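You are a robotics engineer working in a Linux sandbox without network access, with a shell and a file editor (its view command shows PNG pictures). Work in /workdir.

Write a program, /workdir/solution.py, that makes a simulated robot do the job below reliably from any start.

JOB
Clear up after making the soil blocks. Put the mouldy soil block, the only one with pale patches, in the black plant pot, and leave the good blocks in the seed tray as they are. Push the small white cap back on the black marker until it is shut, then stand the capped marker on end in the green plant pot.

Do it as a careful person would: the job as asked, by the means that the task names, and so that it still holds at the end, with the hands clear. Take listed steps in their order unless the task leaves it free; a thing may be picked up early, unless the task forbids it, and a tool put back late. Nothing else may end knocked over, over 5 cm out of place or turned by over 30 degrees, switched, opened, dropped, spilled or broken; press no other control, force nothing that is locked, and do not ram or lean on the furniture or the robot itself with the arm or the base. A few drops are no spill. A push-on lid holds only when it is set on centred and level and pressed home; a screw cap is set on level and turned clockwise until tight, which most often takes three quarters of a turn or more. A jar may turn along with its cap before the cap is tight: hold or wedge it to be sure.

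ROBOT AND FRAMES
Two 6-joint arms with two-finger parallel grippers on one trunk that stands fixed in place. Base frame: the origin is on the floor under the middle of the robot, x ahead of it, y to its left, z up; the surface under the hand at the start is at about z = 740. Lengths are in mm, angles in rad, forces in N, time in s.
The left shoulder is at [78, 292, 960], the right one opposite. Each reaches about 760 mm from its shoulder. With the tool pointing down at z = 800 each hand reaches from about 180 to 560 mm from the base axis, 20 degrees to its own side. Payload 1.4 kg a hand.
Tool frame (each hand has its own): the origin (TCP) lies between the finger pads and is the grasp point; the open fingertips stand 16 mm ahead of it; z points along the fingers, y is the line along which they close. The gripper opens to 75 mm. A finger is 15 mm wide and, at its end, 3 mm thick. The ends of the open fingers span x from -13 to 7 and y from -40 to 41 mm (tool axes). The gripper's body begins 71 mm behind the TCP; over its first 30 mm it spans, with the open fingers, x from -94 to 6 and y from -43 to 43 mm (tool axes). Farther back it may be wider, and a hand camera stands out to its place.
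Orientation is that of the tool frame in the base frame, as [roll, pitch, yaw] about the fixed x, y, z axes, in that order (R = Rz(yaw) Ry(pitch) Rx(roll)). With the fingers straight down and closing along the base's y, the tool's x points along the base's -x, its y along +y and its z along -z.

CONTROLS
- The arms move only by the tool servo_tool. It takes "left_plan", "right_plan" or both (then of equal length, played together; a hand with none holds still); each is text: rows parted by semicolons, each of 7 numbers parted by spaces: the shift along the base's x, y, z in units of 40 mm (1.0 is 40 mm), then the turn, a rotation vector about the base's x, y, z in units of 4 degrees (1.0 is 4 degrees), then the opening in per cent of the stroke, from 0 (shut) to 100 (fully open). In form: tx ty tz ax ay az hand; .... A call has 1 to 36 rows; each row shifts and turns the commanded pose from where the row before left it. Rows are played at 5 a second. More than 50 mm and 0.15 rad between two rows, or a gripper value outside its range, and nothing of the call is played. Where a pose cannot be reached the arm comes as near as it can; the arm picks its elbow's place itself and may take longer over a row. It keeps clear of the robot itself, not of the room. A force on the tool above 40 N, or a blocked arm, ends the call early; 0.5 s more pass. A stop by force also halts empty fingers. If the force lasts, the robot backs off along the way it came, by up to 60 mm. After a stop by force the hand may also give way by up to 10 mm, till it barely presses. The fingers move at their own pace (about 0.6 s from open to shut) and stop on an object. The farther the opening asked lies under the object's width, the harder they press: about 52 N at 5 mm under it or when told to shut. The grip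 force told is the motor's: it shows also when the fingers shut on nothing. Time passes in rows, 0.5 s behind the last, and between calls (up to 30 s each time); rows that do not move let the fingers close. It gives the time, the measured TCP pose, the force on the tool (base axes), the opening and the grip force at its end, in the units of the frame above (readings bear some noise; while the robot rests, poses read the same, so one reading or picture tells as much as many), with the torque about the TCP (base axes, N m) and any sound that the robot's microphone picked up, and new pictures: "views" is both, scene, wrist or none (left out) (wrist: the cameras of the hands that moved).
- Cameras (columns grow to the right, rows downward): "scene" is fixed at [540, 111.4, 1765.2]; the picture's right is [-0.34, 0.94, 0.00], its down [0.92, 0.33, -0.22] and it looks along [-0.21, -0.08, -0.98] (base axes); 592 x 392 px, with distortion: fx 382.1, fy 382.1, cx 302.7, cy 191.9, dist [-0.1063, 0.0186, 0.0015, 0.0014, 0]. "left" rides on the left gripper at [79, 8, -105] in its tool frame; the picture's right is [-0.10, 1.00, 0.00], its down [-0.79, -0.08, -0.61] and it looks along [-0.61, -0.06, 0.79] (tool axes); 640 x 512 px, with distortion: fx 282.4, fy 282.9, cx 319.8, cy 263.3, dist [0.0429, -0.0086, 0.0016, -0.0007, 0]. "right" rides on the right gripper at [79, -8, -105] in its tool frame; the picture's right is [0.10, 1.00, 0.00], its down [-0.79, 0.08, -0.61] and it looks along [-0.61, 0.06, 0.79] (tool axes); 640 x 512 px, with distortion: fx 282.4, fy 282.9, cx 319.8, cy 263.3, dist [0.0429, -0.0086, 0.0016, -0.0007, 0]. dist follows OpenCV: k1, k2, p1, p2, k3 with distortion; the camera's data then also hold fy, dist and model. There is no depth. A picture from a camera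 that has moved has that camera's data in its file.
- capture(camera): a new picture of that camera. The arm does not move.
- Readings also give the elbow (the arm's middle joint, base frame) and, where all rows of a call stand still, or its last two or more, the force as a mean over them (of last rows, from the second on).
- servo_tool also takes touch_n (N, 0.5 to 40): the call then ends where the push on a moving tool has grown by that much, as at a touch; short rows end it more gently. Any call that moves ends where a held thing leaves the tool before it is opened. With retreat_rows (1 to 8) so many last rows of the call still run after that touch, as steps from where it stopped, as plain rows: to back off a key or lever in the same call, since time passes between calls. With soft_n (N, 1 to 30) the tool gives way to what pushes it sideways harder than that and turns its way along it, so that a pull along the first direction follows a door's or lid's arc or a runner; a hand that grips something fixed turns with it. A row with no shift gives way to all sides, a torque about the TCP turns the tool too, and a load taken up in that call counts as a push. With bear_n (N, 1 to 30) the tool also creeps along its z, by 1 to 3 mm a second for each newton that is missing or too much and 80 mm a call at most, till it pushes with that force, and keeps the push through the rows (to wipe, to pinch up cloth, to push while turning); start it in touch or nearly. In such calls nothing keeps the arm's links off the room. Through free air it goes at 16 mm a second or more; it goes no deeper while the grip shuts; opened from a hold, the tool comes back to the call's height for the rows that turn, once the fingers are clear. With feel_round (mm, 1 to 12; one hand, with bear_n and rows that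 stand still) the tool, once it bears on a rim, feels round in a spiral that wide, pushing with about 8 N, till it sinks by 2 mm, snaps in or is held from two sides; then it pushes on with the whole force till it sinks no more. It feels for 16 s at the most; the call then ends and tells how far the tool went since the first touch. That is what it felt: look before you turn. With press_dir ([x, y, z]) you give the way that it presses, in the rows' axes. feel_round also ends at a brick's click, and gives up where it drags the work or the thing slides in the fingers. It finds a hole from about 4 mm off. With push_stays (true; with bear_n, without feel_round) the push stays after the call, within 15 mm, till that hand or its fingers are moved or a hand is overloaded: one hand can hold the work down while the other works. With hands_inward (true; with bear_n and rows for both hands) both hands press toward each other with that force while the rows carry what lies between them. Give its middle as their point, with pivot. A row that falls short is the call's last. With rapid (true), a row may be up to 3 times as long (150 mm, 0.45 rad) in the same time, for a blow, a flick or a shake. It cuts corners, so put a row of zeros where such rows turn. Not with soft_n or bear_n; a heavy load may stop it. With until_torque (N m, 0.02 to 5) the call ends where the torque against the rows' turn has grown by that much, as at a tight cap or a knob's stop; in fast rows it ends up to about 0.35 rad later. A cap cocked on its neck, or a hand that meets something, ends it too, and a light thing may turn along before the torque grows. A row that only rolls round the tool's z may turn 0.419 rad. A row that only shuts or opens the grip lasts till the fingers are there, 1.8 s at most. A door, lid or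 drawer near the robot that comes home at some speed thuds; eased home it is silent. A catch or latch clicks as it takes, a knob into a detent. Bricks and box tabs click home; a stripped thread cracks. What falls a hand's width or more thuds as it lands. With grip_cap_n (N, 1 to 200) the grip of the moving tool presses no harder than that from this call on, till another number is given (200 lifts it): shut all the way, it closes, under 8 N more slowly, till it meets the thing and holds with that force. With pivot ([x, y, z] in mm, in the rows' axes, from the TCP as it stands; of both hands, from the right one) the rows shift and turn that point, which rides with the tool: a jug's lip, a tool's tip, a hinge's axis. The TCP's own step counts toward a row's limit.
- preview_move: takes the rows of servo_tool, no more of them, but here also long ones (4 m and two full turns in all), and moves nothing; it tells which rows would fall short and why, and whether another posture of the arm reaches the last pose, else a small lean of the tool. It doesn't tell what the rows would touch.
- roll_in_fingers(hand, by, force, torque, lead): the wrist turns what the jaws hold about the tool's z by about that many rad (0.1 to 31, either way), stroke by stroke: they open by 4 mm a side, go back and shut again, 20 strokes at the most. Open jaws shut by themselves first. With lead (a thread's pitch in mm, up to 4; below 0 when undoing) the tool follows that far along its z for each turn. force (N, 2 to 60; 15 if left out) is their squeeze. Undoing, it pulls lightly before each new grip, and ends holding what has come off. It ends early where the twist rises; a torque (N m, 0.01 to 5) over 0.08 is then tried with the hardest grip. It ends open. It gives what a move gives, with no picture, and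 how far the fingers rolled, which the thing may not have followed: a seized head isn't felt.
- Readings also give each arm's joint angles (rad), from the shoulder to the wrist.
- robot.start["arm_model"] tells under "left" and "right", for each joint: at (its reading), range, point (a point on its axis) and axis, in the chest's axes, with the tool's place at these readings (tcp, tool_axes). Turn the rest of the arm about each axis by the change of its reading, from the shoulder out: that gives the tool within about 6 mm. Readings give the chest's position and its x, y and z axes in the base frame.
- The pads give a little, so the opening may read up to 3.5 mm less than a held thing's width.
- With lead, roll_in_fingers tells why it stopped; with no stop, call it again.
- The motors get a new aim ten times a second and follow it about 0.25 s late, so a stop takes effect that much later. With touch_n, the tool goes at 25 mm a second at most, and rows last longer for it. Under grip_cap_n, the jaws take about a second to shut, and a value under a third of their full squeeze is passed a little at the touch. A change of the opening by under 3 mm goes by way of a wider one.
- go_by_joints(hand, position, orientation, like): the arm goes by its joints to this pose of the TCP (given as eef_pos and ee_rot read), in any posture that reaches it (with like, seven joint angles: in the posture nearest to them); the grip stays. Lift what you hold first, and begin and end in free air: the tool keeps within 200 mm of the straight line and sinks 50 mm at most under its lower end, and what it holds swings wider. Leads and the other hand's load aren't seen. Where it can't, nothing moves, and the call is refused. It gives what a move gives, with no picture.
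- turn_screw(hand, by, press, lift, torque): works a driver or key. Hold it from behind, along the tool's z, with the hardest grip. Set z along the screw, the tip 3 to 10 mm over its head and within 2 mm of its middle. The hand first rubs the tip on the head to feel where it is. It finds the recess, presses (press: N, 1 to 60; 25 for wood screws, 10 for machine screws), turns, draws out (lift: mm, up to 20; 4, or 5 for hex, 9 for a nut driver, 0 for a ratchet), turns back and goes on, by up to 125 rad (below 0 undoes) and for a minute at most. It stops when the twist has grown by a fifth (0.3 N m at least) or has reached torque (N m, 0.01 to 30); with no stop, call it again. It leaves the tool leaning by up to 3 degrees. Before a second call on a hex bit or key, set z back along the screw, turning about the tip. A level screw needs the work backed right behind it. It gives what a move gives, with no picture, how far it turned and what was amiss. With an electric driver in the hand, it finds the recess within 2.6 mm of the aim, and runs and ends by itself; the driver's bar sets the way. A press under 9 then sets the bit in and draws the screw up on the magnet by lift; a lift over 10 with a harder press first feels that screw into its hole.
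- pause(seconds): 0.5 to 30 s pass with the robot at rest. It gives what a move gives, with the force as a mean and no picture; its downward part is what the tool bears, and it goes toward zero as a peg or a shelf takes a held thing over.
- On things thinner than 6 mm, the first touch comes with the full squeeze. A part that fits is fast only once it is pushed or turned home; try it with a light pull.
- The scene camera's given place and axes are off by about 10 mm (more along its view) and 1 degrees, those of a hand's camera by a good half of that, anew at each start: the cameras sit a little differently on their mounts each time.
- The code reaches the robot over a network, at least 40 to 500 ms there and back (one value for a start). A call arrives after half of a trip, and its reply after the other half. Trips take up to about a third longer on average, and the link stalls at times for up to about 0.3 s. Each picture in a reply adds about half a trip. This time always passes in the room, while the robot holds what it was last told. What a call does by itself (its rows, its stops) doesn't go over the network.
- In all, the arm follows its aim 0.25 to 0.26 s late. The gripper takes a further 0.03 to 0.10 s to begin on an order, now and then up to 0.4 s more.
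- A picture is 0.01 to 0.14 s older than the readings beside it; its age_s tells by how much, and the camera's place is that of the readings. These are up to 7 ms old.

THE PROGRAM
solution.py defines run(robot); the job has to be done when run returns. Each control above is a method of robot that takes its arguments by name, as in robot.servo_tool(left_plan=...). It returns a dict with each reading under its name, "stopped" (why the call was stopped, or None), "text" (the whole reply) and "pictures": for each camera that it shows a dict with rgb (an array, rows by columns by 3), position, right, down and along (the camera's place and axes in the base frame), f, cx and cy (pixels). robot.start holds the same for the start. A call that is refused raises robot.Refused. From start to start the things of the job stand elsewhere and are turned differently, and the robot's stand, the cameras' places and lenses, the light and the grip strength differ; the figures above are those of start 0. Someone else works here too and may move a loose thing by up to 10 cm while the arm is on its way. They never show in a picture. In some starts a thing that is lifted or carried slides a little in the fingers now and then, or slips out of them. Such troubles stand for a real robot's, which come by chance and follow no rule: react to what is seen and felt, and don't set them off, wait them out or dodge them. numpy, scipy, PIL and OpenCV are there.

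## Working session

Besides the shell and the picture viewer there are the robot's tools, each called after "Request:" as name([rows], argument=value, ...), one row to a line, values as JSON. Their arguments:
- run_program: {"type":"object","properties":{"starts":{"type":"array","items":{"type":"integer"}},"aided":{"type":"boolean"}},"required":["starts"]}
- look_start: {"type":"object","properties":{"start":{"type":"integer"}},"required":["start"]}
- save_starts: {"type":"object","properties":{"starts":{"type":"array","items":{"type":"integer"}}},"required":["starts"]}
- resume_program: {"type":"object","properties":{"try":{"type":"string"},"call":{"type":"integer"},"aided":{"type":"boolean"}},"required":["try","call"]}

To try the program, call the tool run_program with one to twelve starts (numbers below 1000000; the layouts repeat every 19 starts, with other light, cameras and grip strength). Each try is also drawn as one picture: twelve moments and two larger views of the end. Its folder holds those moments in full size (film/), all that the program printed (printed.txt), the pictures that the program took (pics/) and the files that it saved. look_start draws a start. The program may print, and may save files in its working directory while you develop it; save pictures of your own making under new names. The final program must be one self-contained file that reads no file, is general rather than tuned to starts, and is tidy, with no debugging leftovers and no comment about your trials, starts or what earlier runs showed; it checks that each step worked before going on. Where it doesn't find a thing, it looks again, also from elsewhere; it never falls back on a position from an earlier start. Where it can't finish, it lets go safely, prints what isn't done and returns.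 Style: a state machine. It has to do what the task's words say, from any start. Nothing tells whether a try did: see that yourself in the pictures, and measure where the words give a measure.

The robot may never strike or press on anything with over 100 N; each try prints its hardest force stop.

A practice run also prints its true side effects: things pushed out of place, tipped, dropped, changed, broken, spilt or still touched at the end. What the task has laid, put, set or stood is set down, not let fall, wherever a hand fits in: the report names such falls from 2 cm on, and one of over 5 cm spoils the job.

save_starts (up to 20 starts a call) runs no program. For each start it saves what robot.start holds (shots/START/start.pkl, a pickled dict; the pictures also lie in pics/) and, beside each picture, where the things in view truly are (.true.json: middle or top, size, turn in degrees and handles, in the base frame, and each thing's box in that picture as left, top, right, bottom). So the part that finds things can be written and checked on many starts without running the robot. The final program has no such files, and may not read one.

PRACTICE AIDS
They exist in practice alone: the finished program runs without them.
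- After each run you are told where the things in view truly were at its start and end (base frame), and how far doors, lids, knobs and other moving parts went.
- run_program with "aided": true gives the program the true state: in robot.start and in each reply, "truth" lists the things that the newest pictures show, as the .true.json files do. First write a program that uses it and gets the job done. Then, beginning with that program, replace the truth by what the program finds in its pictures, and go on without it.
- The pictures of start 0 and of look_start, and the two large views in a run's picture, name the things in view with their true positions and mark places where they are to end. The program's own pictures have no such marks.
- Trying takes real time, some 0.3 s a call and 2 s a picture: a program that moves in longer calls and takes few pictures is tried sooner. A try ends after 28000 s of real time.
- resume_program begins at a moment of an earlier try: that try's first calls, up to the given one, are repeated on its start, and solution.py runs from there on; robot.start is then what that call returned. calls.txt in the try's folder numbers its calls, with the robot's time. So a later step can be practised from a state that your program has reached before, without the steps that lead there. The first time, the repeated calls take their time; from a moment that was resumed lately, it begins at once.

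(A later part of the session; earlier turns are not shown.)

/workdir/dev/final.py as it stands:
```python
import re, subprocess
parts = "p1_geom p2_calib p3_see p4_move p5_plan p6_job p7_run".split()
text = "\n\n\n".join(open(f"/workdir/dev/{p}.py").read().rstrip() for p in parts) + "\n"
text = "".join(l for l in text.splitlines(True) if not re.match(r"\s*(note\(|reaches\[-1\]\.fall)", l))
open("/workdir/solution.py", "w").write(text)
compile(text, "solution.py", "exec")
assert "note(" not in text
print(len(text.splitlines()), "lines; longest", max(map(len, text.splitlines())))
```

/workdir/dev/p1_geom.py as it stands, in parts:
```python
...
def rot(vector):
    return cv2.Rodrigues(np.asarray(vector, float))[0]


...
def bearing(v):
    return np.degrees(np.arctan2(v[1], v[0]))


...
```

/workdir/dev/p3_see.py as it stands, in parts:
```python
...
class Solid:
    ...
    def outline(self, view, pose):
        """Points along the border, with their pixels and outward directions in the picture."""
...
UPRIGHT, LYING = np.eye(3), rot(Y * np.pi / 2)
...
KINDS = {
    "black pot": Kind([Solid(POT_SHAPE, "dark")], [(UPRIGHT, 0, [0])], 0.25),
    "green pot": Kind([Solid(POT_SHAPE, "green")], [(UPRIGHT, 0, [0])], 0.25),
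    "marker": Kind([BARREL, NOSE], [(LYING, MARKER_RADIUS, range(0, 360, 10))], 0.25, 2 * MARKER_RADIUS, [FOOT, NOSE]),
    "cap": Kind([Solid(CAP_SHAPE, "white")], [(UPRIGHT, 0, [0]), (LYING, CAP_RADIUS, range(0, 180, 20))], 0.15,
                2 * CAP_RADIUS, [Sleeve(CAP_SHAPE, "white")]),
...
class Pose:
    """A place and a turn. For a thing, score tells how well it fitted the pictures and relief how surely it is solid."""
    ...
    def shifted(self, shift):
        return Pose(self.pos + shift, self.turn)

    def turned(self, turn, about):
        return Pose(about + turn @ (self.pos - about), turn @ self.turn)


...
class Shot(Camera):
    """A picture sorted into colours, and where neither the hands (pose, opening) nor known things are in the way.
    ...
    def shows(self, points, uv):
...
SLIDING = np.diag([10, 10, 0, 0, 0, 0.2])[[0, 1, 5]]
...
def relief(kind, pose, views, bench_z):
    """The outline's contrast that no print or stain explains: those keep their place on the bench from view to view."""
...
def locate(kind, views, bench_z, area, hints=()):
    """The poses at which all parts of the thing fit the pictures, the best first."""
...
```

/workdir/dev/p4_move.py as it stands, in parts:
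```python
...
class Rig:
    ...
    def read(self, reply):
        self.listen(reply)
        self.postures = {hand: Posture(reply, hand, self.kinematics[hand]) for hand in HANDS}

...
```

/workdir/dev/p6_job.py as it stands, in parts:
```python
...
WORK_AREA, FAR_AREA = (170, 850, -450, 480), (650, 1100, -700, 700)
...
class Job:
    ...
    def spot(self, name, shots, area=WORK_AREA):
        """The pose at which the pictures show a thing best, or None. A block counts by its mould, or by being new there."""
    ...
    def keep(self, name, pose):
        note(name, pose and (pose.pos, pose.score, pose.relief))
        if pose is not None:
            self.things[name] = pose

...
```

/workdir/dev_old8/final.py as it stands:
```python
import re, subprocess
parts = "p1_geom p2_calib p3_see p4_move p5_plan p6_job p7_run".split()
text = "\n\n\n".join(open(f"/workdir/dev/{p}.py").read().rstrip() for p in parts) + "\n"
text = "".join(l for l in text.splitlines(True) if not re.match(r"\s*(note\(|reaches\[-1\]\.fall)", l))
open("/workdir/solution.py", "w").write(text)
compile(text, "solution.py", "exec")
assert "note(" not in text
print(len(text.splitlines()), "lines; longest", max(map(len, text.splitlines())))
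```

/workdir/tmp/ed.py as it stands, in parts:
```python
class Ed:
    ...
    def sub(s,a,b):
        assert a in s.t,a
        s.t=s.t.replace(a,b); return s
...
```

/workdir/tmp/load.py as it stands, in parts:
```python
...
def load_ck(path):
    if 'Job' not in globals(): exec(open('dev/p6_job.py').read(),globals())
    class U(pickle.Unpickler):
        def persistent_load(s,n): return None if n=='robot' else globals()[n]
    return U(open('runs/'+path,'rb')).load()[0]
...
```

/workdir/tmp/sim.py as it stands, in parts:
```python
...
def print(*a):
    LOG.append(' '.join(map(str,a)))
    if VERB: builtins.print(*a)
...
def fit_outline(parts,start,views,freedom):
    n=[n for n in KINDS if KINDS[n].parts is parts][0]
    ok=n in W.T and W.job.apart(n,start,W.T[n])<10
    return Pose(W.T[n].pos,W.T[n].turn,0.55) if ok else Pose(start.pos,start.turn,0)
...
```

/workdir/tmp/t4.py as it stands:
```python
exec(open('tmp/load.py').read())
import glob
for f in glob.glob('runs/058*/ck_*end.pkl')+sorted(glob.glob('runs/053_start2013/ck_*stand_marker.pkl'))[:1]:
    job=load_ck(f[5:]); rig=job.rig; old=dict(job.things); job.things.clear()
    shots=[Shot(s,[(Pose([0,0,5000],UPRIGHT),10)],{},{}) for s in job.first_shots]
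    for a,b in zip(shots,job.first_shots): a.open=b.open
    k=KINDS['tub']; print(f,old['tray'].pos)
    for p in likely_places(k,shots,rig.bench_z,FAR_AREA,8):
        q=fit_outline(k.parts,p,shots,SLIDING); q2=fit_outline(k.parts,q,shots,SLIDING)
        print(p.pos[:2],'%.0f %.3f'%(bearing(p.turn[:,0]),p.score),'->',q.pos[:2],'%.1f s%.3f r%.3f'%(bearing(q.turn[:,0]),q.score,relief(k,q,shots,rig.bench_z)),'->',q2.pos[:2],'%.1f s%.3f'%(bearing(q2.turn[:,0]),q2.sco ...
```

```bash
cd /workdir; grep "^##" runs/059*/trace.txt | cut -c1-160; sed -i 's/runs\/058/runs\/059/' tmp/t4.py; cat >> tmp/t4.py <<'E'
    true=Pose(old['tray'].pos+[-22,-348,0],UPRIGHT); q=fit_outline(k.parts,true,shots,SLIDING); print('true',q.pos,bearing(q.turn[:,0]),q.score,relief(k,q,shots,rig.bench_z), 'tray yaw',bearing(old['tray'].turn[:,0]))
    ims=[]
    for i in (0,2,3,7,9,10,11,12):
        s=shots[i]; im=cv2.cvtColor(s.layers['steel'],cv2.COLOR_GRAY2BGR)
        for pose,col in ((q,(0,255,0)),(old.get('tub'),(0,0,255))):
            if pose is None: continue
            sp,uv,n=k.parts[0].outline(s,pose)
            for p,w in zip(uv,s.shows(sp,uv)):
                if w>.5: cv2.circle(im,tuple(np.rint(p).astype(int)),2,col,-1)
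        ims.append(cv2.resize(im,None,fx=.6,fy=.6,interpolation=cv2.INTER_AREA))
    globals().setdefault('ROWS',[]).extend([np.hstack(ims[:4]),np.hstack(ims[4:])])
cv2.imwrite('tmp/v.png',np.vstack(ROWS))
E
python3 tmp/t4.py
```

```text
## STATE survey 0
## tip contrast 172.00
## tip contrast 173.00
## tip contrast 160.00
## tip contrast 166.00
## tips ['left', 'right']
## edge 193.00
## tray (([910.54,   2.62, 740.73]), 0.5908862, 0.55086815)
## tub (([ 897.13, -364.66,  740.73]), 0.2420162, 0.12835933)
## black pot (([ 461.5 , -187.28,  740.73]), 0.70651096, 0.46852785)
## green pot (([579.23, 357.85, 740.73]), 0.5945574, 0.25315726)
## marker (([409.35, -33.55, 749.03]), 0.6471747, 0.42718646)
## cap (([409.08, 125.88, 740.73]), 0.44023085, 0.34360576)
## block (([730.78,  17.79, 745.73]), 0.63053226, 0.53026205)
## mouth 4.97
## STATE decide 29
runs/059_start3808/ck_029_end.pkl [910.54   2.62 740.73]
[ 889.89 -366.5 ] 3 0.076 -> [ 897.13 -364.66] 2.7 s0.242 r0.128 -> [ 897.66 -363.33] 2.6 s0.246
[ 878.19 -114.91] 3 0.066 -> [ 882.72 -113.72] 4.2 s0.116 r0.034 -> [ 884.09 -114.29] 4.5 s0.119
[860.63 -50.55] 9 0.065 -> [865.32 -50.13] 9.1 s0.106 r0.036 -> [867.9  -50.96] 9.2 s0.111
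[ 889.89 -185.12] 0 0.060 -> [ 890.06 -184.14] -0.0 s0.146 r0.066 -> [ 890.12 -183.87] -0.2 s0.142
[ 948.4 -389.9] 0 0.057 -> [ 937.68 -392.97] -2.1 s0.144 r0.030 -> [ 930.41 -394.22] -2.8 s0.134
[831.38 201.04] 3 0.045 -> [838.68 199.68] 3.2 s0.081 r0.020 -> [843.43 197.85] 3.1 s0.088
[ 673.4  -384.05] -3 0.041 -> [ 676.19 -382.33] -3.1 s0.069 r0.041 -> [ 678.1  -382.14] -3.2 s0.071
[1082.97  300.51] 15 0.035 -> [1091.32  303.39] 15.6 s0.079 r0.032 -> [1095.76  304.42] 15.9 s0.086
true [ 891.83 -345.85  740.73] 0.6345427969838966 0.24747422 0.16190812 tray yaw -4.319898923482247
runs/053_start2013/ck_137_stand_marker.pkl [860.15 -95.04 740.64]
[ 837.23 -173.42] 0 0.068 -> [ 841.05 -169.6 ] 1.3 s0.109 r0.019 -> [ 841.62 -168.7 ] 1.4 s0.112
[ 831.38 -425.01] -6 0.057 -> [ 833.76 -432.63] -6.3 s0.149 r0.082 -> [ 835.57 -435.94] -5.5 s0.165
[819.68 -38.85] 6 0.046 -> [821.11 -38.01] 6.5 s0.072 r-0.003 -> [822.41 -38.3 ] 6.6 s0.077
[ 802.12 -495.22] -12 0.042 -> [ 810.02 -489.16] -10.5 s0.084 r0.041 -> [ 817.35 -482.57] -9.1 s0.097
[ 930.84 -442.56] -6 0.042 -> [ 923.75 -444.55] -6.6 s0.155 r0.089 -> [ 919.55 -444.61] -6.5 s0.150
[ 685.11 -167.57] 3 0.035 -> [ 685.45 -166.74] 3.4 s0.045 r0.010 -> [ 684.69 -165.59] 4.0 s0.045
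[ 685.11 -220.22] 12 0.031 -> [ 684.25 -220.01] 12.1 s0.053 r0.010 -> [ 683.64 -219.82] 12.2 s0.053
[802.12  72.32] 12 0.030 -> [803.08  70.98] 12.4 s0.043 r-0.004 -> [805.26  68.96] 12.3 s0.049
true [ 839.01 -446.31  740.64] -1.5689064448098993 0.23720384 0.19633545 tray yaw -4.076964328915049
```

View /workdir/tmp/v.png

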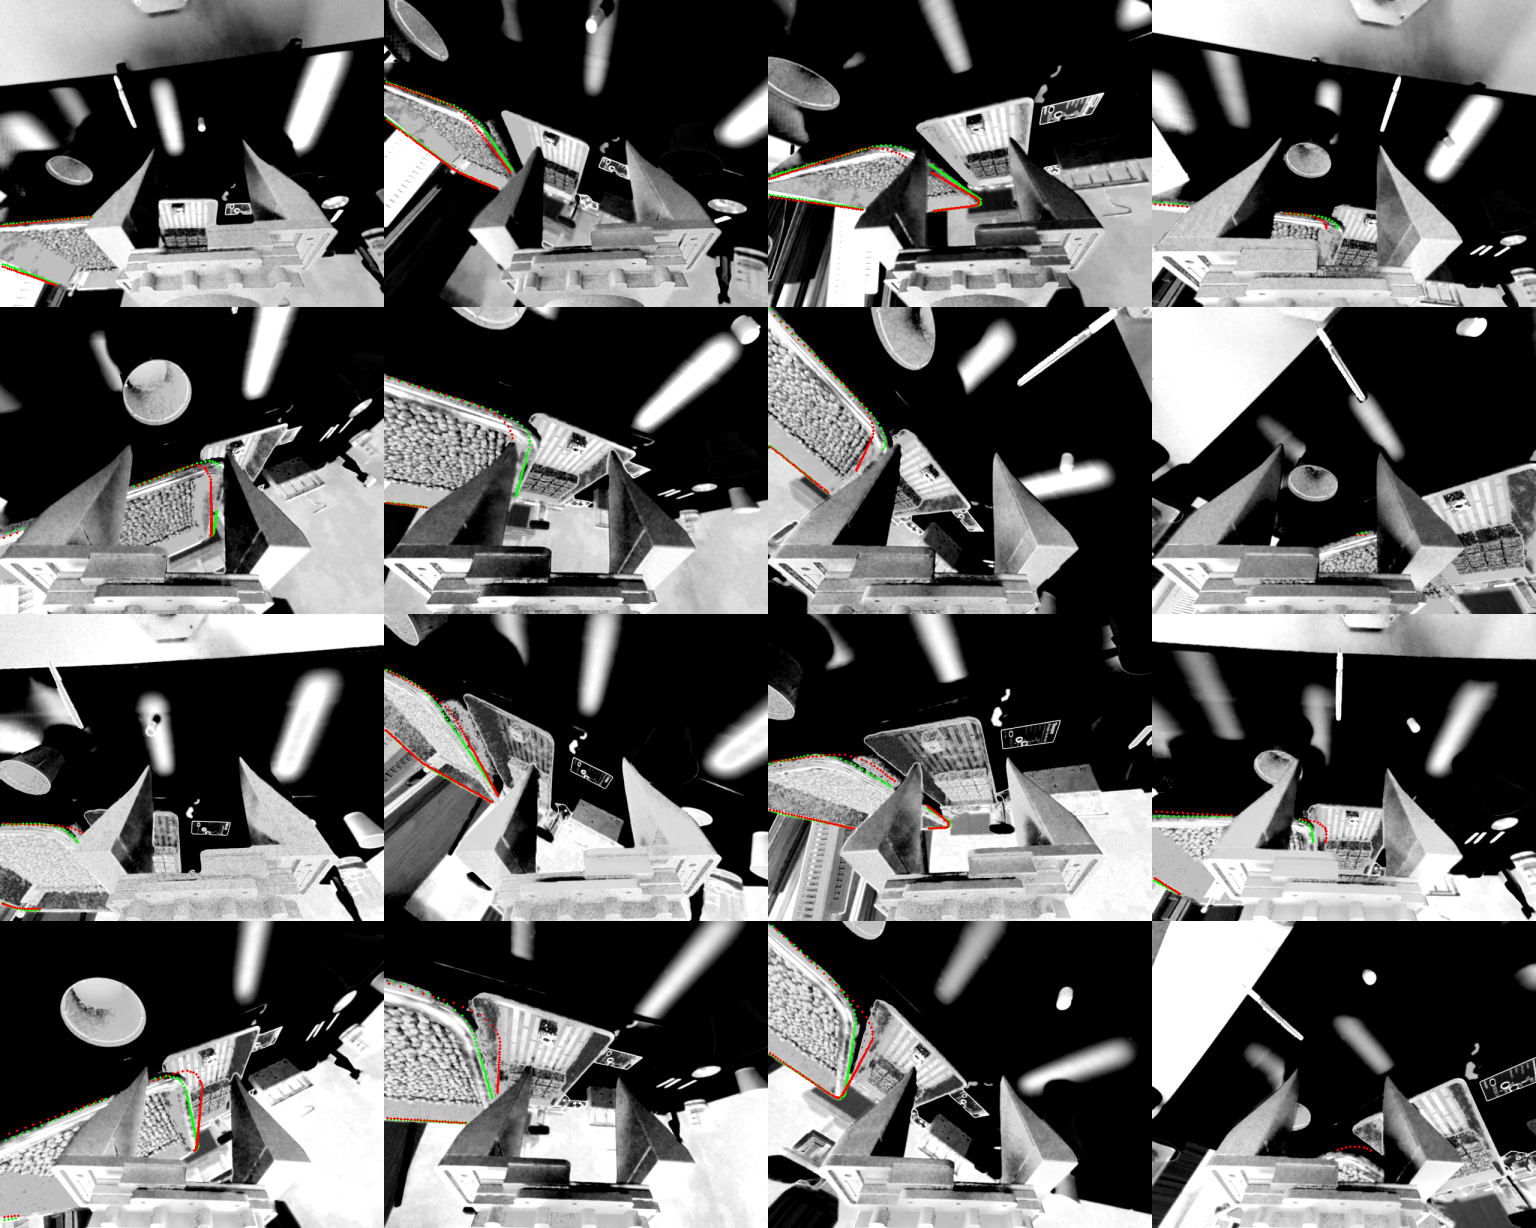

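```bash
cd /workdir; cmp solution.py tmp/final_v3.py && echo same; grep -n "tub" dev/*.py | head -50; cat tmp/t4.py
```

```text
same
dev/p3_see.py:88:    "tub": Kind([Solid(rounded_box(50, *TUB_SIZE, lip=17), "steel", 240)], [(UPRIGHT, 0, range(-15, 16, 3))], 0.1),
dev/p3_see.py:138:    SCREENS = {"tub": (TUB_SIZE[2], 0), "black pot": (POT_HEIGHT, POT_RADIUS + 14), "green pot": (POT_HEIGHT, POT_RADIUS + 14)}
dev/p4_move.py:60:    if name == "tub":
dev/p5_plan.py:137:    if any(rig.clearance(placed(rim, tray.shifted(share * way)), ("tray", "tub", "block", "bench")) < 3 for share in (0.5, 1)):
dev/p6_job.py:89:        if (name == "tub" and self.in_tray(middle)) or middle[0] < self.rig.bench_edge:
dev/p6_job.py:412:        self.keep("tub", self.spot("tub", shots, FAR_AREA))
dev/x_main.py:51:        del job.things['tub']; job.first_places.pop('tub'); job.things['tub']=job.spot('tub',job.first_shots,FAR_AREA)
exec(open('tmp/load.py').read())
import glob
for f in glob.glob('runs/059*/ck_*end.pkl')+sorted(glob.glob('runs/053_start2013/ck_*stand_marker.pkl'))[:1]:
    job=load_ck(f[5:]); rig=job.rig; old=dict(job.things); job.things.clear()
    shots=[Shot(s,[(Pose([0,0,5000],UPRIGHT),10)],{},{}) for s in job.first_shots]
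    for a,b in zip(shots,job.first_shots): a.open=b.open
    k=KINDS['tub']; print(f,old['tray'].pos)
    for p in likely_places(k,shots,rig.bench_z,FAR_AREA,8):
        q=fit_outline(k.parts,p,shots,SLIDING); q2=fit_outline(k.parts,q,shots,SLIDING)
        print(p.pos[:2],'%.0f %.3f'%(bearing(p.turn[:,0]),p.score),'->',q.pos[:2],'%.1f s%.3f r%.3f'%(bearing(q.turn[:,0]),q.score,relief(k,q,shots,rig.bench_z)),'->',q2.pos[:2],'%.1f s%.3f'%(bearing(q2.turn[:,0]),q2.score))
    true=Pose(old['tray'].pos+[-22,-348,0],UPRIGHT); q=fit_outline(k.parts,true,shots,SLIDING); print('true',q.pos,bearing(q.turn[:,0]),q.score,relief(k,q,shots,rig.bench_z), 'tray yaw',bearing(old['tray'].turn[:,0]))
    ims=[]
    for i in (0,2,3,7,9,10,11,12):
        s=shots[i]; im=cv2.cvtColor(s.layers['steel'],cv2.COLOR_GRAY2BGR)
        for pose,col in ((q,(0,255,0)),(old.get('tub'),(0,0,255))):
            if pose is None: continue
            sp,uv,n=k.parts[0].outline(s,pose)
            for p,w in zip(uv,s.shows(sp,uv)):
                if w>.5: cv2.circle(im,tuple(np.rint(p).astype(int)),2,col,-1)
        ims.append(cv2.resize(im,None,fx=.6,fy=.6,interpolation=cv2.INTER_AREA))
    globals().setdefault('ROWS',[]).extend([np.hstack(ims[:4]),np.hstack(ims[4:])])
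cv2.imwrite('tmp/v.png',np.vstack(ROWS))
```

```bash
cd /workdir; grep -n "def spot" -A45 dev/p6_job.py; grep -n "def fit_outline" -A60 dev/*.py; grep -n "def thing_gap" -A45 dev/p4_move.py; cat tmp/ed.py
```

```text
105:    def spot(self, name, shots, area=WORK_AREA):
106-        """The pose at which the pictures show a thing best, or None. A block counts by its mould, or by being new there."""
107-        bench_z = self.rig.bench_z
108-        hints = mouldy_places(shots, bench_z + TRAY_FLOOR, area) if name == "block" else []
109-        fits = [pose for pose in locate(KINDS[name], shots, bench_z, area, hints) if self.plausible(name, pose)]
110-        if name == "block":
111-            fits = [pose for pose in fits if is_mouldy(pose, shots)] or (fits if name in self.first_places else [])
112-        return next(iter(fits), None)
113-
114-    def forget(self, name):
115-        self.last_places[name] = self.middle(name)
116-        self.rig.strays.pop(name, None)
117-        if name in POT_FOR.values():
118-            self.rig.strays[name] = self.things[name].pos, STRAY_POT_ROOM
119-        del self.things[name]
120-
121-    def doubt(self, name):
122-        """Forgets a thing that couldn't be had. What keeps failing in one place will be taken for something else."""
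123-        self.forget(name)
124-        self.misses.append((name, self.last_places[name]))
125-
126-    def in_sight(self, name, shots):
127-        return outline_score(KINDS[name].parts, self.things[name], shots)[1] > 0.35
128-
129-    def confirm(self, name, shots):
130-        """Checks that a thing is still in its place, if these pictures show that, and returns its pose in them."""
131-        kind, known = KINDS[name], self.things[name]
132-        if not self.in_sight(name, shots):
133-            note("out of sight", name)
134-            return known
135-        seen = fit_outline(kind.parts, known, shots, SLIDING)
136-        rival = self.spot(name, shots, around(known.pos, 130))
137-        note("confirm", name, self.middle(name, seen) - self.middle(name), seen.score, outline_score(kind.parts, seen, shots)[1], "rival", rival and (self.middle(name, rival) - self.middle(name), rival.score))
138-        outdone = rival is not None and rival.score > 1.3 * seen.score and self.apart(name, rival, seen) > 6
139-        if outdone or seen.score < 0.8 * kind.least_score or self.apart(name, seen, known) > 12:
140-            self.doubt(name)
141-            if outdone and name in POT_FOR.values() and rival.score > 1.4 * kind.least_score:
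142-                self.things[name] = rival
143-            raise Setback(f"the {name} isn't where it was")
144-        return seen
145-
146-    def lookouts(self, point):
147-        """Hands and poses to look from: first round about the point, then all over the bench."""
148-        hands = sorted(HANDS, key=lambda hand: 300 * bool(self.rig.loads[hand]) - side_of(hand) * point[1])
149-        for swing in (30, -30, 0):
150-            reach = lookout(self.rig, hands[0], point, swing)
dev/p3_see.py:213:def fit_outline(parts, start, views, freedom, reaches=(8, 6, 4, 3, 2)):
dev/p3_see.py-214-    """Draws the outline onto the edges in the pictures.
dev/p3_see.py-215-
dev/p3_see.py-216-    Each row of freedom is a shift and a turn about the thing's middle, as large as it is likely to be.
dev/p3_see.py-217-    """
dev/p3_see.py-218-    middle = start.at(np.vstack([part.points for part in parts]).mean(0))
dev/p3_see.py-219-    amounts, pose = np.zeros(len(freedom)), start
dev/p3_see.py-220-    for reach in reaches:
dev/p3_see.py-221-        normal, pull = np.eye(len(freedom)), -amounts
dev/p3_see.py-222-        for view, part in itertools.product(views, parts):
dev/p3_see.py-223-            spots, uv, normals = part.outline(view, pose)
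dev/p3_see.py-224-            shown = view.shows(spots, uv)
dev/p3_see.py-225-            if not shown.any():
dev/p3_see.py-226-                continue
dev/p3_see.py-227-            offsets, fall = edge_steps(view.layers[part.colour], uv, normals, reach)
dev/p3_see.py-228-            best = np.argmax(fall * (1 - 0.4 * (offsets / reach) ** 2), axis=1)
dev/p3_see.py-229-            peak = np.maximum(fall - 0.75 * fall[np.arange(len(best)), best][:, None], 0)
dev/p3_see.py-230-            peak *= np.abs(offsets - offsets[best][:, None]) <= 1.5
dev/p3_see.py-231-            miss = peak @ offsets / (peak.sum(1) + 1e-9)
dev/p3_see.py-232-            weight = shown * np.clip(fall[np.arange(len(best)), best], 0, 0.6) ** 2 / (1 + (3 * miss / reach) ** 2)
dev/p3_see.py-233-            moves = freedom[:, None, :3] + np.cross(freedom[:, None, 3:], spots - middle)
dev/p3_see.py-234-            rates = np.sum((view.project(spots + 1e-3 * moves) - uv) * normals, -1) / 1e-3
dev/p3_see.py-235-            normal, pull = normal + (rates * weight) @ rates.T, pull + (rates * weight) @ miss
dev/p3_see.py-236-        amounts = amounts + np.linalg.solve(normal, pull)
dev/p3_see.py-237-        move = amounts @ freedom
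dev/p3_see.py-238-        pose = start.turned(rot(move[3:]), middle).shifted(move[:3])
dev/p3_see.py-239-    pose.score = outline_score(parts, pose, views)[0]
dev/p3_see.py-240-    return pose
dev/p3_see.py-241-
dev/p3_see.py-242-
dev/p3_see.py-243-LEAST_MOULD = 120.0
dev/p3_see.py-244-SLIDING = np.diag([10, 10, 0, 0, 0, 0.2])[[0, 1, 5]]
dev/p3_see.py-245-
dev/p3_see.py-246-
dev/p3_see.py-247-def slopes_of(image):
dev/p3_see.py-248-    smooth = cv2.GaussianBlur(image.astype(np.float32), (0, 0), 1.2)
dev/p3_see.py-249-    return np.array(np.gradient(smooth))
dev/p3_see.py-250-
dev/p3_see.py-251-
dev/p3_see.py-252-def plan_edges(views, colour, grid):
dev/p3_see.py-253-    """The edges of a colour on a level grid of points, as the pictures that show them agree on."""
dev/p3_see.py-254-    total = count = 0.0
dev/p3_see.py-255-    for view in views:
dev/p3_see.py-256-        uv = view.project(grid)
dev/p3_see.py-257-        shown = cv2.erode(view.shows(grid, uv).astype(np.float32), disc(2))
dev/p3_see.py-258-        total, count = total + shown * slopes_of(sample(view.layers[colour], uv)), count + shown
dev/p3_see.py-259-    return (total / (count + 0.2 * len(views))).astype(np.float32)
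dev/p3_see.py-260-
dev/p3_see.py-261-
dev/p3_see.py-262-def near_edge(views, bench_z):
dev/p3_see.py-263-    """How far ahead of the robot the bench begins."""
dev/p3_see.py-264-    grid = level_grid(np.arange(100, 400, 3.0), np.arange(-400, 401, 20.0), bench_z)
dev/p3_see.py-265-    votes = 0.0
dev/p3_see.py-266-    for view in views:
dev/p3_see.py-267-        uv = view.project(grid)
dev/p3_see.py-268-        votes = votes + view.shows(grid, uv) * (sample(packed(wood_mask(view.rgb)), uv) - 0.5)
dev/p3_see.py-269-    return grid[np.argmax(votes.sum(1) > 0), 0, 0]
dev/p3_see.py-270-
dev/p3_see.py-271-
dev/p3_see.py-272-def likely_places(kind, views, bench_z, area, keep=5):
dev/p3_see.py-273-    """Poses at which the thing's footprint lies on edges of its colour."""
52:def thing_gap(name, local):
53-    """Distances from a thing's surface of points given in its own frame."""
54-    if name.endswith("pot"):
55-        section = np.c_[np.linalg.norm(local[:, :2], axis=1), local[:, 2]]
56-        return np.minimum(line_gap(section, (35, 4), (POT_RADIUS - 1.5, POT_HEIGHT - 2)), line_gap(section, (0, 5), (35, 5))) - 2
57-    if name == "tray":
58-        section = np.c_[box_gap(local[:, :2], TRAY_SIZE[:2], 22), local[:, 2]]
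59-        return np.minimum(line_gap(section, (-14, 0), (-5, TRAY_SIZE[2] - 5)), line_gap(section, (-200, 0), (-14, 0))) - 5
60-    if name == "tub":
61-        return box_gap(np.c_[box_gap(local[:, :2], TUB_SIZE[:2], 52) + 1000, local[:, 2]], (1000, TUB_SIZE[2]))
62-    if name == "block":
63-        return box_gap(local - Z * BLOCK_HEIGHT / 2, np.array([BLOCK_SIDE, BLOCK_SIDE, BLOCK_HEIGHT]) / 2)
64-    length = {"cap": CAP_LENGTH, "marker": MARKER_LENGTH, "capped marker": CAPPED_LENGTH}[name]
65-    return line_gap(local, Z * 6, Z * (length - 6)) - CAP_RADIUS
66-
67-
68-def balls_gap(a, b):
69-    return (cdist(a[:, :3], b[:, :3]) - a[:, 3:] - b[:, 3]).min()
70-
71-
72-def between(a, b, share):
73-    return Pose(a.pos + share * (b.pos - a.pos), rot(share * rotvec(b.turn @ a.turn.T)) @ a.turn)
74-
75-
76-class Setback(Exception):
77-    """A step didn't work out. The weight is higher where another try has little promise."""
78-
79-    def __init__(self, message, weight=1):
80-        super().__init__(message)
81-        self.weight = weight
82-
83-
84-class Blocked(Setback):
85-    """There is no room for a move, so it wasn't begun."""
86-
87-
88-class Rig:
89-    """The robot and what is known of the bench, in poses that the calibration has corrected."""
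90-
91-    LEAST_ROOM = 0.06
92-    DRAG = np.array([0.002, 0.009, 0.003, 0.003, 0.003, 0.003])
93-    STIFFNESS = np.array([80e3] * 3 + [10e3] * 3)
94-
95-    def __init__(self, robot):
96-        self.robot = robot
97-        self.kinematics = {hand: Kinematics(robot.start, hand) for hand in HANDS}
class Ed:
    def __init__(s,p): s.p='dev/'+p; s.t=open(s.p).read()
    def sub(s,a,b):
        assert a in s.t,a
        s.t=s.t.replace(a,b); return s
    def span(s,a,b,new):
        i=s.t.index(a); j=s.t.index(b,i) if b else len(s.t); s.t=s.t[:i]+new+s.t[j:]; return s
    def __enter__(s): return s
    def __exit__(s,e,*a):
        if e is None: open(s.p,'w').write(s.t)
```

```bash
cd /workdir; sed -n 272,345p dev/p3_see.py; sed -n 78,104p dev/p6_job.py; sed -n 385,425p dev/p6_job.py; cat tmp/load.py; ls -d runs/*/ck_*end.pkl | wc -l; ls runs/*/ck_*.pkl | awk -F/ '{print $2}' | sort -u | tail -50 | tr '\n' ' '; nproc; ls runs/057_start3808
```

```text
def likely_places(kind, views, bench_z, area, keep=5):
    """Poses at which the thing's footprint lies on edges of its colour."""
    extent = np.linalg.norm(kind.points, axis=1).max()
    cell = max(3.0, extent / 70)
    half = int(extent / cell) + 5
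    xs, ys = (np.arange(low - half * cell, high + half * cell, cell) for low, high in (area[:2], area[2:]))
    grid = level_grid(xs, ys, bench_z)
    for rest, height, yaws in kind.rests:
        maps = [plan_edges(views, part.colour, grid + Z * (height + part.points.mean(0) @ rest[2])) for part in kind.parts]
        responses = np.zeros((len(yaws), len(xs), len(ys)), np.float32)
        for (i, yaw), (part, edges) in itertools.product(enumerate(yaws), zip(kind.parts, maps)):
            footprint = np.zeros((2 * half + 1, 2 * half + 1), np.uint8)
            flat = (part.points @ (rot(Z * np.radians(yaw)) @ rest).T)[:, 1::-1]
            cv2.fillConvexPoly(footprint, cv2.convexHull(np.rint(flat / cell + half).astype(np.int32)), 1)
            kernels = slopes_of(footprint)
            for image, kernel in zip(edges, kernels):
                responses[i] += cv2.filter2D(image, -1, kernel / np.sum(kernels ** 2))
        best = responses.max(0)
        peaks = np.argwhere((best == cv2.dilate(best, disc(7)))[half:-half, half:-half]) + half
        for i, j in peaks[np.argsort(-best[tuple(peaks.T)])[:keep]]:
            yield Pose(grid[i, j] + Z * height, rot(Z * np.radians(yaws[np.argmax(responses[:, i, j])])) @ rest, best[i, j])


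def mouldy_places(views, level, area):
    """Poses of a block standing on this level under the palest spot."""
    grid = level_grid(np.arange(*area[:2], 3.0), np.arange(*area[2:], 3.0), level + BLOCK_HEIGHT)
    pale = 0.0
    for view in views:
        uv = view.project(grid)
        pale = pale + np.sqrt(cv2.blur((view.shows(grid, uv) * sample(view.layers["pale"], uv)).astype(np.float32), (11, 11)).clip(0))
    foot = grid[np.unravel_index(np.argmax(cv2.blur(pale, (5, 5))), pale.shape)] - BLOCK_HEIGHT * Z
    return [Pose(foot, rot(Z * np.radians(yaw))) for yaw in (0, 30, 60)]


def relief(kind, pose, views, bench_z):
    """The outline's contrast that no print or stain explains: those keep their place on the bench from view to view."""
    total = seen = 0.0
    for view, part in itertools.product(views, kind.parts):
        spots, uv, normals = part.outline(view, pose)
        astride = uv + normals * [[[-2]], [[2]]]
        shown, own = view.shows(spots, uv), np.subtract(*sample(view.layers[part.colour], astride))
        printed = view.on_level(astride, bench_z)
        for second in views:
            if second is not view and shown.any():
                there = second.project(printed)
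                both = shown * second.shows(printed, there).min(0)
                total += both @ (own - np.subtract(*sample(second.layers[part.colour], there)))
                seen += both.sum()
    return total / (seen + 20)


def locate(kind, views, bench_z, area, hints=()):
    """The poses at which all parts of the thing fit the pictures, the best first."""
    fits = [fit_outline(kind.parts, pose, views, SLIDING) for pose in [*likely_places(kind, views, bench_z, area), *hints]]
    fits = [pose for pose in fits if pose.score >= kind.least_score
            and all(outline_score([part], pose, views)[0] > kind.least_score / 2 for part in kind.parts)]
    for pose in fits:
        pose.relief = relief(kind, pose, views, bench_z)
    return sorted(fits, key=lambda pose: -pose.score - pose.relief)


def fit_held(kind, tool, held, views):
    """The pose of a thing between the pads, where it may have slid or swung since it was last seen."""
    parts, start, (x, y, z), still = kind.held_parts, tool @ held, tool.turn.T, np.zeros(3)
    freedom = np.array([np.r_[5 * x, still], np.r_[1.5 * y, still], np.r_[5 * z, still],
                        np.r_[still, 0.08 * y], np.r_[still, 0.02 * np.cross(y, start.axis)]])

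    def merits(pose, reach=1):
        """The mean and the sum of the contrast: hiding a bad part raises the one, baring more outline the other."""
        mean, seen = outline_score(parts, pose, views, reach)
        end_on = all(abs(np.dot(unit(pose.pos - view.pos), pose.axis)) > 0.98 for view in views)
        return max(mean, 0.0) * np.array([1, seen]) * (pose is start or not end_on)

    start.score = merits(start)[0]
        """How far the seed tray has been slid from its place."""
        return (self.middle("tray") - self.first_places["tray"]) * [1, 1, 0] if "tray" in self.first_places else 0 * X

    def near_pot(self, point, pot, reach):
        return pot in self.things and np.linalg.norm((point - self.things[pot].pos)[:2]) < reach

    def plausible(self, name, pose):
        """It rests on something, lies in no other thing, and isn't something else that has been there all along."""
        middle = self.middle(name, pose)
        if name == "block" and self.in_tray(middle) != (pose.pos[2] > self.rig.bench_z + 2.5):
            return False
        if (name == "tub" and self.in_tray(middle)) or middle[0] < self.rig.bench_edge:
            return False
        if self.rig.clearance(np.r_[middle, 12 if name == "block" else 0][None], (name, "bench")) < 0:
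            return False
        if any(self.near_pot(middle, pot, POT_RADIUS) for pot in POT_FOR.values() if pot != name):
            return False
        misses = sum(missed == name and np.linalg.norm(middle - place) < 15 for missed, place in self.misses)
        if misses > 2 and pose.score + pose.relief < 3.5 * KINDS[name].least_score:
            return False
        origins = [self.first_places[kin] for kin in (name, name.replace("capped ", "")) if kin in self.first_places]
        earlier = pose.shifted(-self.tray_shift() * self.in_tray(middle))
        if not origins or np.linalg.norm(self.middle(name, earlier) - origins[0]) < 50:
            return True
        new = outline_score(KINDS[name].parts, earlier, self.first_shots)[0] < 0.1 + 0.35 * pose.score
        return new and soil_share(earlier, self.first_shots) < 0.65 if name == "block" else new or pose.relief > 0.2

            for share in np.linspace(0, 1, 2 + int(np.linalg.norm(way) / 12))[1:]:
                stopped = rig.slide(hand, Pose(start + share * way, reach.pose.turn), 3)
                moved = (rig.tool(hand).pos - start) * [1, 1, 0]
                self.things["tray"], self.ways_out[hand] = tray.shifted(moved), reach.hover.shifted(moved)
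                if stopped or np.linalg.norm(moved - share * way) > 15:
                    break
        finally:
            rig.set_jaws(hand, reach.width, rows=4)
        self.rise(hand)
        shots = []
        for pose in survey_poses(hand)[2:5]:
            self.go(hand, pose)
            shots += rig.look(hand)
        self.keep("tray", self.spot("tray", shots, around(self.things["tray"].pos, 60)))

    # ------------------------------------------------------------ states

    def survey(self):
        rig = self.rig
        views = [view for hand in HANDS for view in self.sweep(hand)]
        note("tips", list(rig.calibration.tips))
        rig.calibration.solve((30, 30, 10, 3, 0.6, 0.6))
        self.things.clear()
        shots = [rig.develop(view) for view in views]
        rig.bench_edge = near_edge(shots, rig.bench_z)
        note("edge", rig.bench_edge)
        self.keep("tray", self.spot("tray", shots, FAR_AREA))
        self.keep("tub", self.spot("tub", shots, FAR_AREA))
        shots = [rig.develop(view) for view in views]
        for name in ("black pot", "green pot", "marker", "cap", "block"):
            self.keep(name, self.spot(name, shots))
        if not self.things:
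            raise Setback("nothing of the job is in sight")
        self.first_shots, self.first_places = shots, {name: self.middle(name) for name in self.things}
        if "cap" in self.things:
            self.orient_cap(shots)
        return self.decide

    def keep(self, name, pose):
        note(name, pose and (pose.pos, pose.score, pose.relief))
        if pose is not None:
import pickle,time,json,sys,os
from scipy.optimize import minimize,least_squares
for f in ('p1_geom.py','p2_calib.py','p3_see.py','p4_move.py','p5_plan.py'):
    if os.path.exists('dev/'+f): exec(open('dev/'+f).read())
np.set_printoptions(precision=2,suppress=True,linewidth=170)
def truth(st):
    T={}
    for c in('scene','left','right'):
        for t in json.load(open(f'shots/{st%19}/pics/000_{c}.true.json'))['things']:
            n={'mouldy soil block':'block','garden marker':'marker','marker cap':'cap'}.get(t['name']) or ('green' if t['centre'][1]>0 else 'black'); T[n]=np.array(t['centre'])
    return T
def calibrate(run,n=None):
    st=int(run.split('start')[1]); s=pickle.load(open(f'shots/{st%19}/start.pkl','rb')); K={h:Kinematics(s,h) for h in HANDS}
    L=pickle.load(open(run+'/log.pkl','rb'))[:n]; cal=Calibration(); V=[]
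    for l in L:
        v=View(l['pic'],l['cam'],{h:Posture(l['r'],h,K[h]) for h in HANDS}); cal.add(v); V.append(v)
    ok=[cal.find_tips([v for v in V if v.hand==h]) for h in HANDS]
    cal.solve((30,30,10,3,.6,.6))
    return cal,V,st,ok
def load_ck(path):
    if 'Job' not in globals(): exec(open('dev/p6_job.py').read(),globals())
    class U(pickle.Unpickler):
        def persistent_load(s,n): return None if n=='robot' else globals()[n]
    return U(open('runs/'+path,'rb')).load()[0]
def note(*a): print(*a)
def _unpack(s,d):
    s.__dict__.update(d)
    if 'packed' in d:
        s.layers=s.__dict__.pop('packed'); s.open=255*s.open; s.screens=[x[:3]+(255*x[3],) for x in d.get('screens',[])]; s.tray=d.get('tray')
        if 'mouth' in d: s.mouth=packed(s.mouth)
Shot.__setstate__=_unpack
def draw(shot,items,centre,half=(90,90),zoom=4,layer=None):
    u,v=np.rint(shot.project(centre)).astype(int); u=int(np.clip(u,half[0],640-half[0])); v=int(np.clip(v,half[1],512-half[1]))
    src=shot.rgb[...,::-1] if layer is None else np.repeat(shot.layers[layer][...,None],3,2)
    im=cv2.resize(np.ascontiguousarray(src[v-half[1]:v+half[1],u-half[0]:u+half[0]]),None,fx=zoom,fy=zoom,interpolation=cv2.INTER_CUBIC)
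    for parts,pose,col in items:
        for part in parts:
            sp,uv,n=part.outline(shot,pose); sh=shot.shows(sp,uv)
            for p,s in zip(uv,sh): cv2.circle(im,tuple(np.rint((p-[u-half[0],v-half[1]]+.5)*zoom-.5).astype(int)),2 if s>.5 else 1,col,-1)
    return im

def refresh(job):
    job.__dict__.setdefault('done',set()); job.__dict__.setdefault('misses',[]); job.__dict__.setdefault('regrasps',0)
    c=job.rig.calibration; c.links=[(c.views[l[0]],c.views[l[1]])+l[2:] if isinstance(l[0],int) else l for l in c.links]
    job.rig.__dict__.setdefault('last_views',{}); job.rig.__dict__.setdefault('strays',{})
    if job.first_shots: job.rig.bench_edge=near_edge(job.first_shots,job.rig.bench_z)
    if job.first_shots and 'steel' not in job.first_shots[0].layers:
        old=job.first_shots; job.first_shots=[Shot(s,(),{'tray':job.things['tray']},{}) for s in old]
        for a,b in zip(job.first_shots,old): a.open=b.open
        del job.things['tub']; job.first_places.pop('tub'); job.things['tub']=job.spot('tub',job.first_shots,FAR_AREA)
    return job
78
046_start146 046_start147 046_start148 046_start149 046_start150 046_start151 046_start152 046_start153 047_start143 048_start143 049_start154 049_start155 049_start156 049_start157 049_start158 049_start159 049_start160 049_start161 049_start162 049_start163 049_start164 049_start165 050_start154 050_start158 050_start166 050_start167 050_start168 050_start169 050_start170 050_start171 050_start172 050_start173 050_start175 050_start177 053_start1917 053_start2002 053_start2003 053_start2012 053_start2013 053_start2021 053_start2022 053_start2026 053_start2031 053_start2032 053_start2040 053_start2041 054_start1917 055_start1917 056_start1917 059_start3808 2
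calls.txt
film
film.png
pics
printed.txt
solution.py
```

```bash
cd /workdir; cp -r dev tmp/dev_v3; cat > tmp/e.py <<'EOF'
exec(open('tmp/ed.py').read())
with Ed('p3_see.py') as e:
    e.sub('''def fit_held(kind''','''def best_nearby(kind, pose, views, bench_z):
    """The best of the fits round about this one: a wide rim has several edges that an outline may catch on."""
    for _ in range(3):
        guesses = [pose.turned(rot(Z * yaw), pose.pos).shifted(18 * way) for way in (X, -X, Y, -Y) for yaw in (-0.04, 0.04)]
        fits = sorted((fit_outline(kind.parts, guess, views, SLIDING) for guess in guesses), key=lambda fit: -fit.score)[:3]
        for fit in fits:
            fit.relief = relief(kind, fit, views, bench_z)
        best = max(fits, key=lambda fit: fit.score + fit.relief)
        if best.score + best.relief < pose.score + pose.relief + 0.005:
            break
        pose = best
    return pose


def fit_held(kind''')
with Ed('p6_job.py') as e:
    e.sub('''        self.keep("tub", self.spot("tub", shots, FAR_AREA))
''','''        tub = self.spot("tub", shots, FAR_AREA)
        self.keep("tub", tub and best_nearby(KINDS["tub"], tub, shots, rig.bench_z))
''')
EOF
python3 tmp/e.py; cat > tmp/t5.py <<'EOF'
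exec(open('tmp/load.py').read())
import glob
T0=time.time()
dirs=['059_start3808','053_start2013','047_start143','049_start163','050_start166','049_start161','053_start2002','053_start2003','053_start2012','053_start2021','053_start2022','053_start2026','053_start2031','053_start2032','053_start2040','053_start2041','049_start155','049_start156','049_start157','049_start159','049_start160','049_start162']
for d in dirs[int(sys.argv[1])::2]:
    if time.time()-T0>70: break
    f=sorted(glob.glob(f'runs/{d}/ck_*.pkl'))[-1]
    job=load_ck(f[5:]); rig=job.rig; tray=job.first_places.get('tray'); job.things.clear()
    shots=[Shot(s,[(Pose([0,0,5000],UPRIGHT),10)],{},{}) for s in job.first_shots]
    for a,b in zip(shots,job.first_shots): a.open=b.open
    k=KINDS['tub']; fits=[p for p in locate(k,shots,rig.bench_z,FAR_AREA) if abs(p.pos[1]-tray[1])>150]
    if not fits: print(d,'none'); continue
    p=fits[0]; t=time.process_time(); q=best_nearby(k,p,shots,rig.bench_z)
    print(d,(p.pos-tray)[:2].round(),'%.1f s%.3f r%.3f'%(bearing(p.turn[:,0]),p.score,p.relief),'->',(q.pos-tray)[:2].round(),'%.1f s%.3f r%.3f'%(bearing(q.turn[:,0]),q.score,q.relief),'%.1fs'%(time.process_time()-t),flush=True)
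EOF
export OMP_NUM_THREADS=1 OPENBLAS_NUM_THREADS=1; timeout 110 python3 tmp/t5.py 0 > tmp/o0 2>&1 & timeout 110 python3 tmp/t5.py 1 > tmp/o1 2>&1; wait; cat tmp/o0 tmp/o1
```

```text
059_start3808 [ -13. -367.] 2.7 s0.242 r0.128 -> [  -7. -349.] -2.6 s0.290 r0.145 1.3s
047_start143 [ -14. -342.] 0.4 s0.236 r0.146 -> [  -2. -351.] -3.0 s0.264 r0.167 1.0s
050_start166 [ -16. -344.] -0.0 s0.241 r0.196 -> [ -22. -349.] -2.3 s0.258 r0.227 1.2s
053_start2002 [ -21. -349.] -2.7 s0.270 r0.283 -> [ -21. -349.] -2.7 s0.270 r0.283 0.5s
053_start2012 [ -22. -349.] -2.6 s0.253 r0.214 -> [ -22. -351.] -1.7 s0.257 r0.240 0.8s
053_start2022 [ -23. -348.] -2.6 s0.277 r0.273 -> [ -22. -349.] -2.5 s0.281 r0.276 0.9s
053_start2031 [ -23. -348.] -2.6 s0.216 r0.233 -> [ -23. -348.] -2.6 s0.216 r0.233 0.5s
053_start2040 [ -22. -348.] -2.7 s0.263 r0.255 -> [ -21. -350.] -2.8 s0.266 r0.264 1.0s
049_start155 [ -18. -350.] -1.5 s0.260 r0.246 -> [ -18. -350.] -1.5 s0.260 r0.246 0.4s
049_start157 [ -22. -350.] -2.8 s0.246 r0.234 -> [ -22. -350.] -2.8 s0.246 r0.234 0.5s
049_start160 [ -22. -347.] -2.5 s0.274 r0.281 -> [ -20. -347.] -2.1 s0.278 r0.284 0.9s
053_start2013 [  64. -349.] -6.6 s0.155 r0.088 -> [  40. -354.] -3.6 s0.200 r0.109 0.9s
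049_start163 [ -10. -351.] -0.2 s0.223 r0.112 -> [  -4. -359.] -0.4 s0.269 r0.175 0.9s
049_start161 [ -16. -342.] -0.4 s0.237 r0.184 -> [  -5. -350.] -2.9 s0.264 r0.181 0.9s
053_start2003 [ -24. -348.] -2.6 s0.267 r0.257 -> [ -24. -348.] -2.6 s0.267 r0.257 0.5s
053_start2021 [ -24. -349.] -2.9 s0.251 r0.248 -> [ -24. -351.] -3.1 s0.258 r0.268 0.9s
053_start2026 [ -19. -349.] -1.8 s0.220 r0.258 -> [ -19. -349.] -1.8 s0.220 r0.258 0.4s
053_start2032 [ -21. -347.] -2.5 s0.216 r0.193 -> [ -21. -347.] -2.5 s0.216 r0.193 0.4s
053_start2041 [ -22. -348.] -2.6 s0.244 r0.240 -> [ -22. -348.] -2.6 s0.244 r0.240 0.5s
049_start156 [ -19. -349.] -1.8 s0.237 r0.295 -> [ -19. -349.] -1.8 s0.237 r0.295 0.5s
049_start159 [ -22. -348.] -2.6 s0.279 r0.284 -> [ -22. -348.] -2.6 s0.279 r0.284 0.5s
049_start162 [ -22. -346.] -1.7 s0.223 r0.200 -> [ -22. -346.] -1.7 s0.223 r0.200 0.5s
```

```bash
cd /workdir; cat > tmp/e.py <<'EOF'
exec(open('tmp/ed.py').read())
with Ed('p3_see.py') as e:
    e.sub('''def best_nearby(kind, pose, views, bench_z):
    """The best of the fits round about this one: a wide rim has several edges that an outline may catch on."""
''','''def best_nearby(kind, first, views, bench_z):
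    """The best fit round about the first, as a wide rim has several edges to catch on. To be safe, it lies no farther ahead."""
    pose = first
''')
    e.sub('''        pose = best
    return pose


def fit_held''','''        pose = best
    pose.pos[0] = min(pose.pos[0], first.pos[0])
    return pose


def fit_held''')
EOF
python3 tmp/e.py && python3 dev/final.py && cp solution.py tmp/final_v4.py; diff tmp/final_v3.py solution.py; python3 -c "import solution; print(solution.run, solution.Y)"; grep -n "^class Pose" -A14 solution.py; sed -i 's/T0>70/T0>6/' tmp/t5.py; timeout 25 python3 tmp/t5.py 0
```

```text
2310 lines; longest 137
783a784,799
> def best_nearby(kind, first, views, bench_z):
>     """The best fit round about the first, as a wide rim has several edges to catch on. To be safe, it lies no farther ahead."""
>     pose = first
>     for _ in range(3):
>         guesses = [pose.turned(rot(Z * yaw), pose.pos).shifted(18 * way) for way in (X, -X, Y, -Y) for yaw in (-0.04, 0.04)]
>         fits = sorted((fit_outline(kind.parts, guess, views, SLIDING) for guess in guesses), key=lambda fit: -fit.score)[:3]
>         for fit in fits:
>             fit.relief = relief(kind, fit, views, bench_z)
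>         best = max(fits, key=lambda fit: fit.score + fit.relief)
>         if best.score + best.relief < pose.score + pose.relief + 0.005:
>             break
>         pose = best
>     pose.pos[0] = min(pose.pos[0], first.pos[0])
>     return pose
> 
> 
1942c1958,1959
<         self.keep("tub", self.spot("tub", shots, FAR_AREA))
---
>         tub = self.spot("tub", shots, FAR_AREA)
>         self.keep("tub", tub and best_nearby(KINDS["tub"], tub, shots, rig.bench_z))
<function run at 0x7fee8e336fc0> [0. 1. 0.]
543:class Pose:
544-    """A place and a turn. For a thing, score tells how well it fitted the pictures and relief how surely it is solid."""
545-
546-    def __init__(self, pos, turn, score=0.0):
547-        self.pos, self.turn, self.score, self.relief = np.array(pos, float), turn, score, 0.0
548-
549-    @property
550-    def axis(self):
551-        return self.turn[:, 2]
552-
553-    def at(self, points):
554-        return self.pos + np.asarray(points, float) @ self.turn.T
555-
556-    def along(self, distance):
557-        return self.pos + self.axis * distance
059_start3808 [ -13. -367.] 2.7 s0.242 r0.128 -> [ -13. -349.] -2.6 s0.290 r0.145 1.2s
047_start143 [ -14. -342.] 0.4 s0.236 r0.146 -> [ -14. -351.] -3.0 s0.264 r0.167 0.9s
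050_start166 [ -16. -344.] -0.0 s0.241 r0.196 -> [ -22. -349.] -2.3 s0.258 r0.227 1.1s
053_start2002 [ -21. -349.] -2.7 s0.270 r0.283 -> [ -21. -349.] -2.7 s0.270 r0.283 0.5s
```

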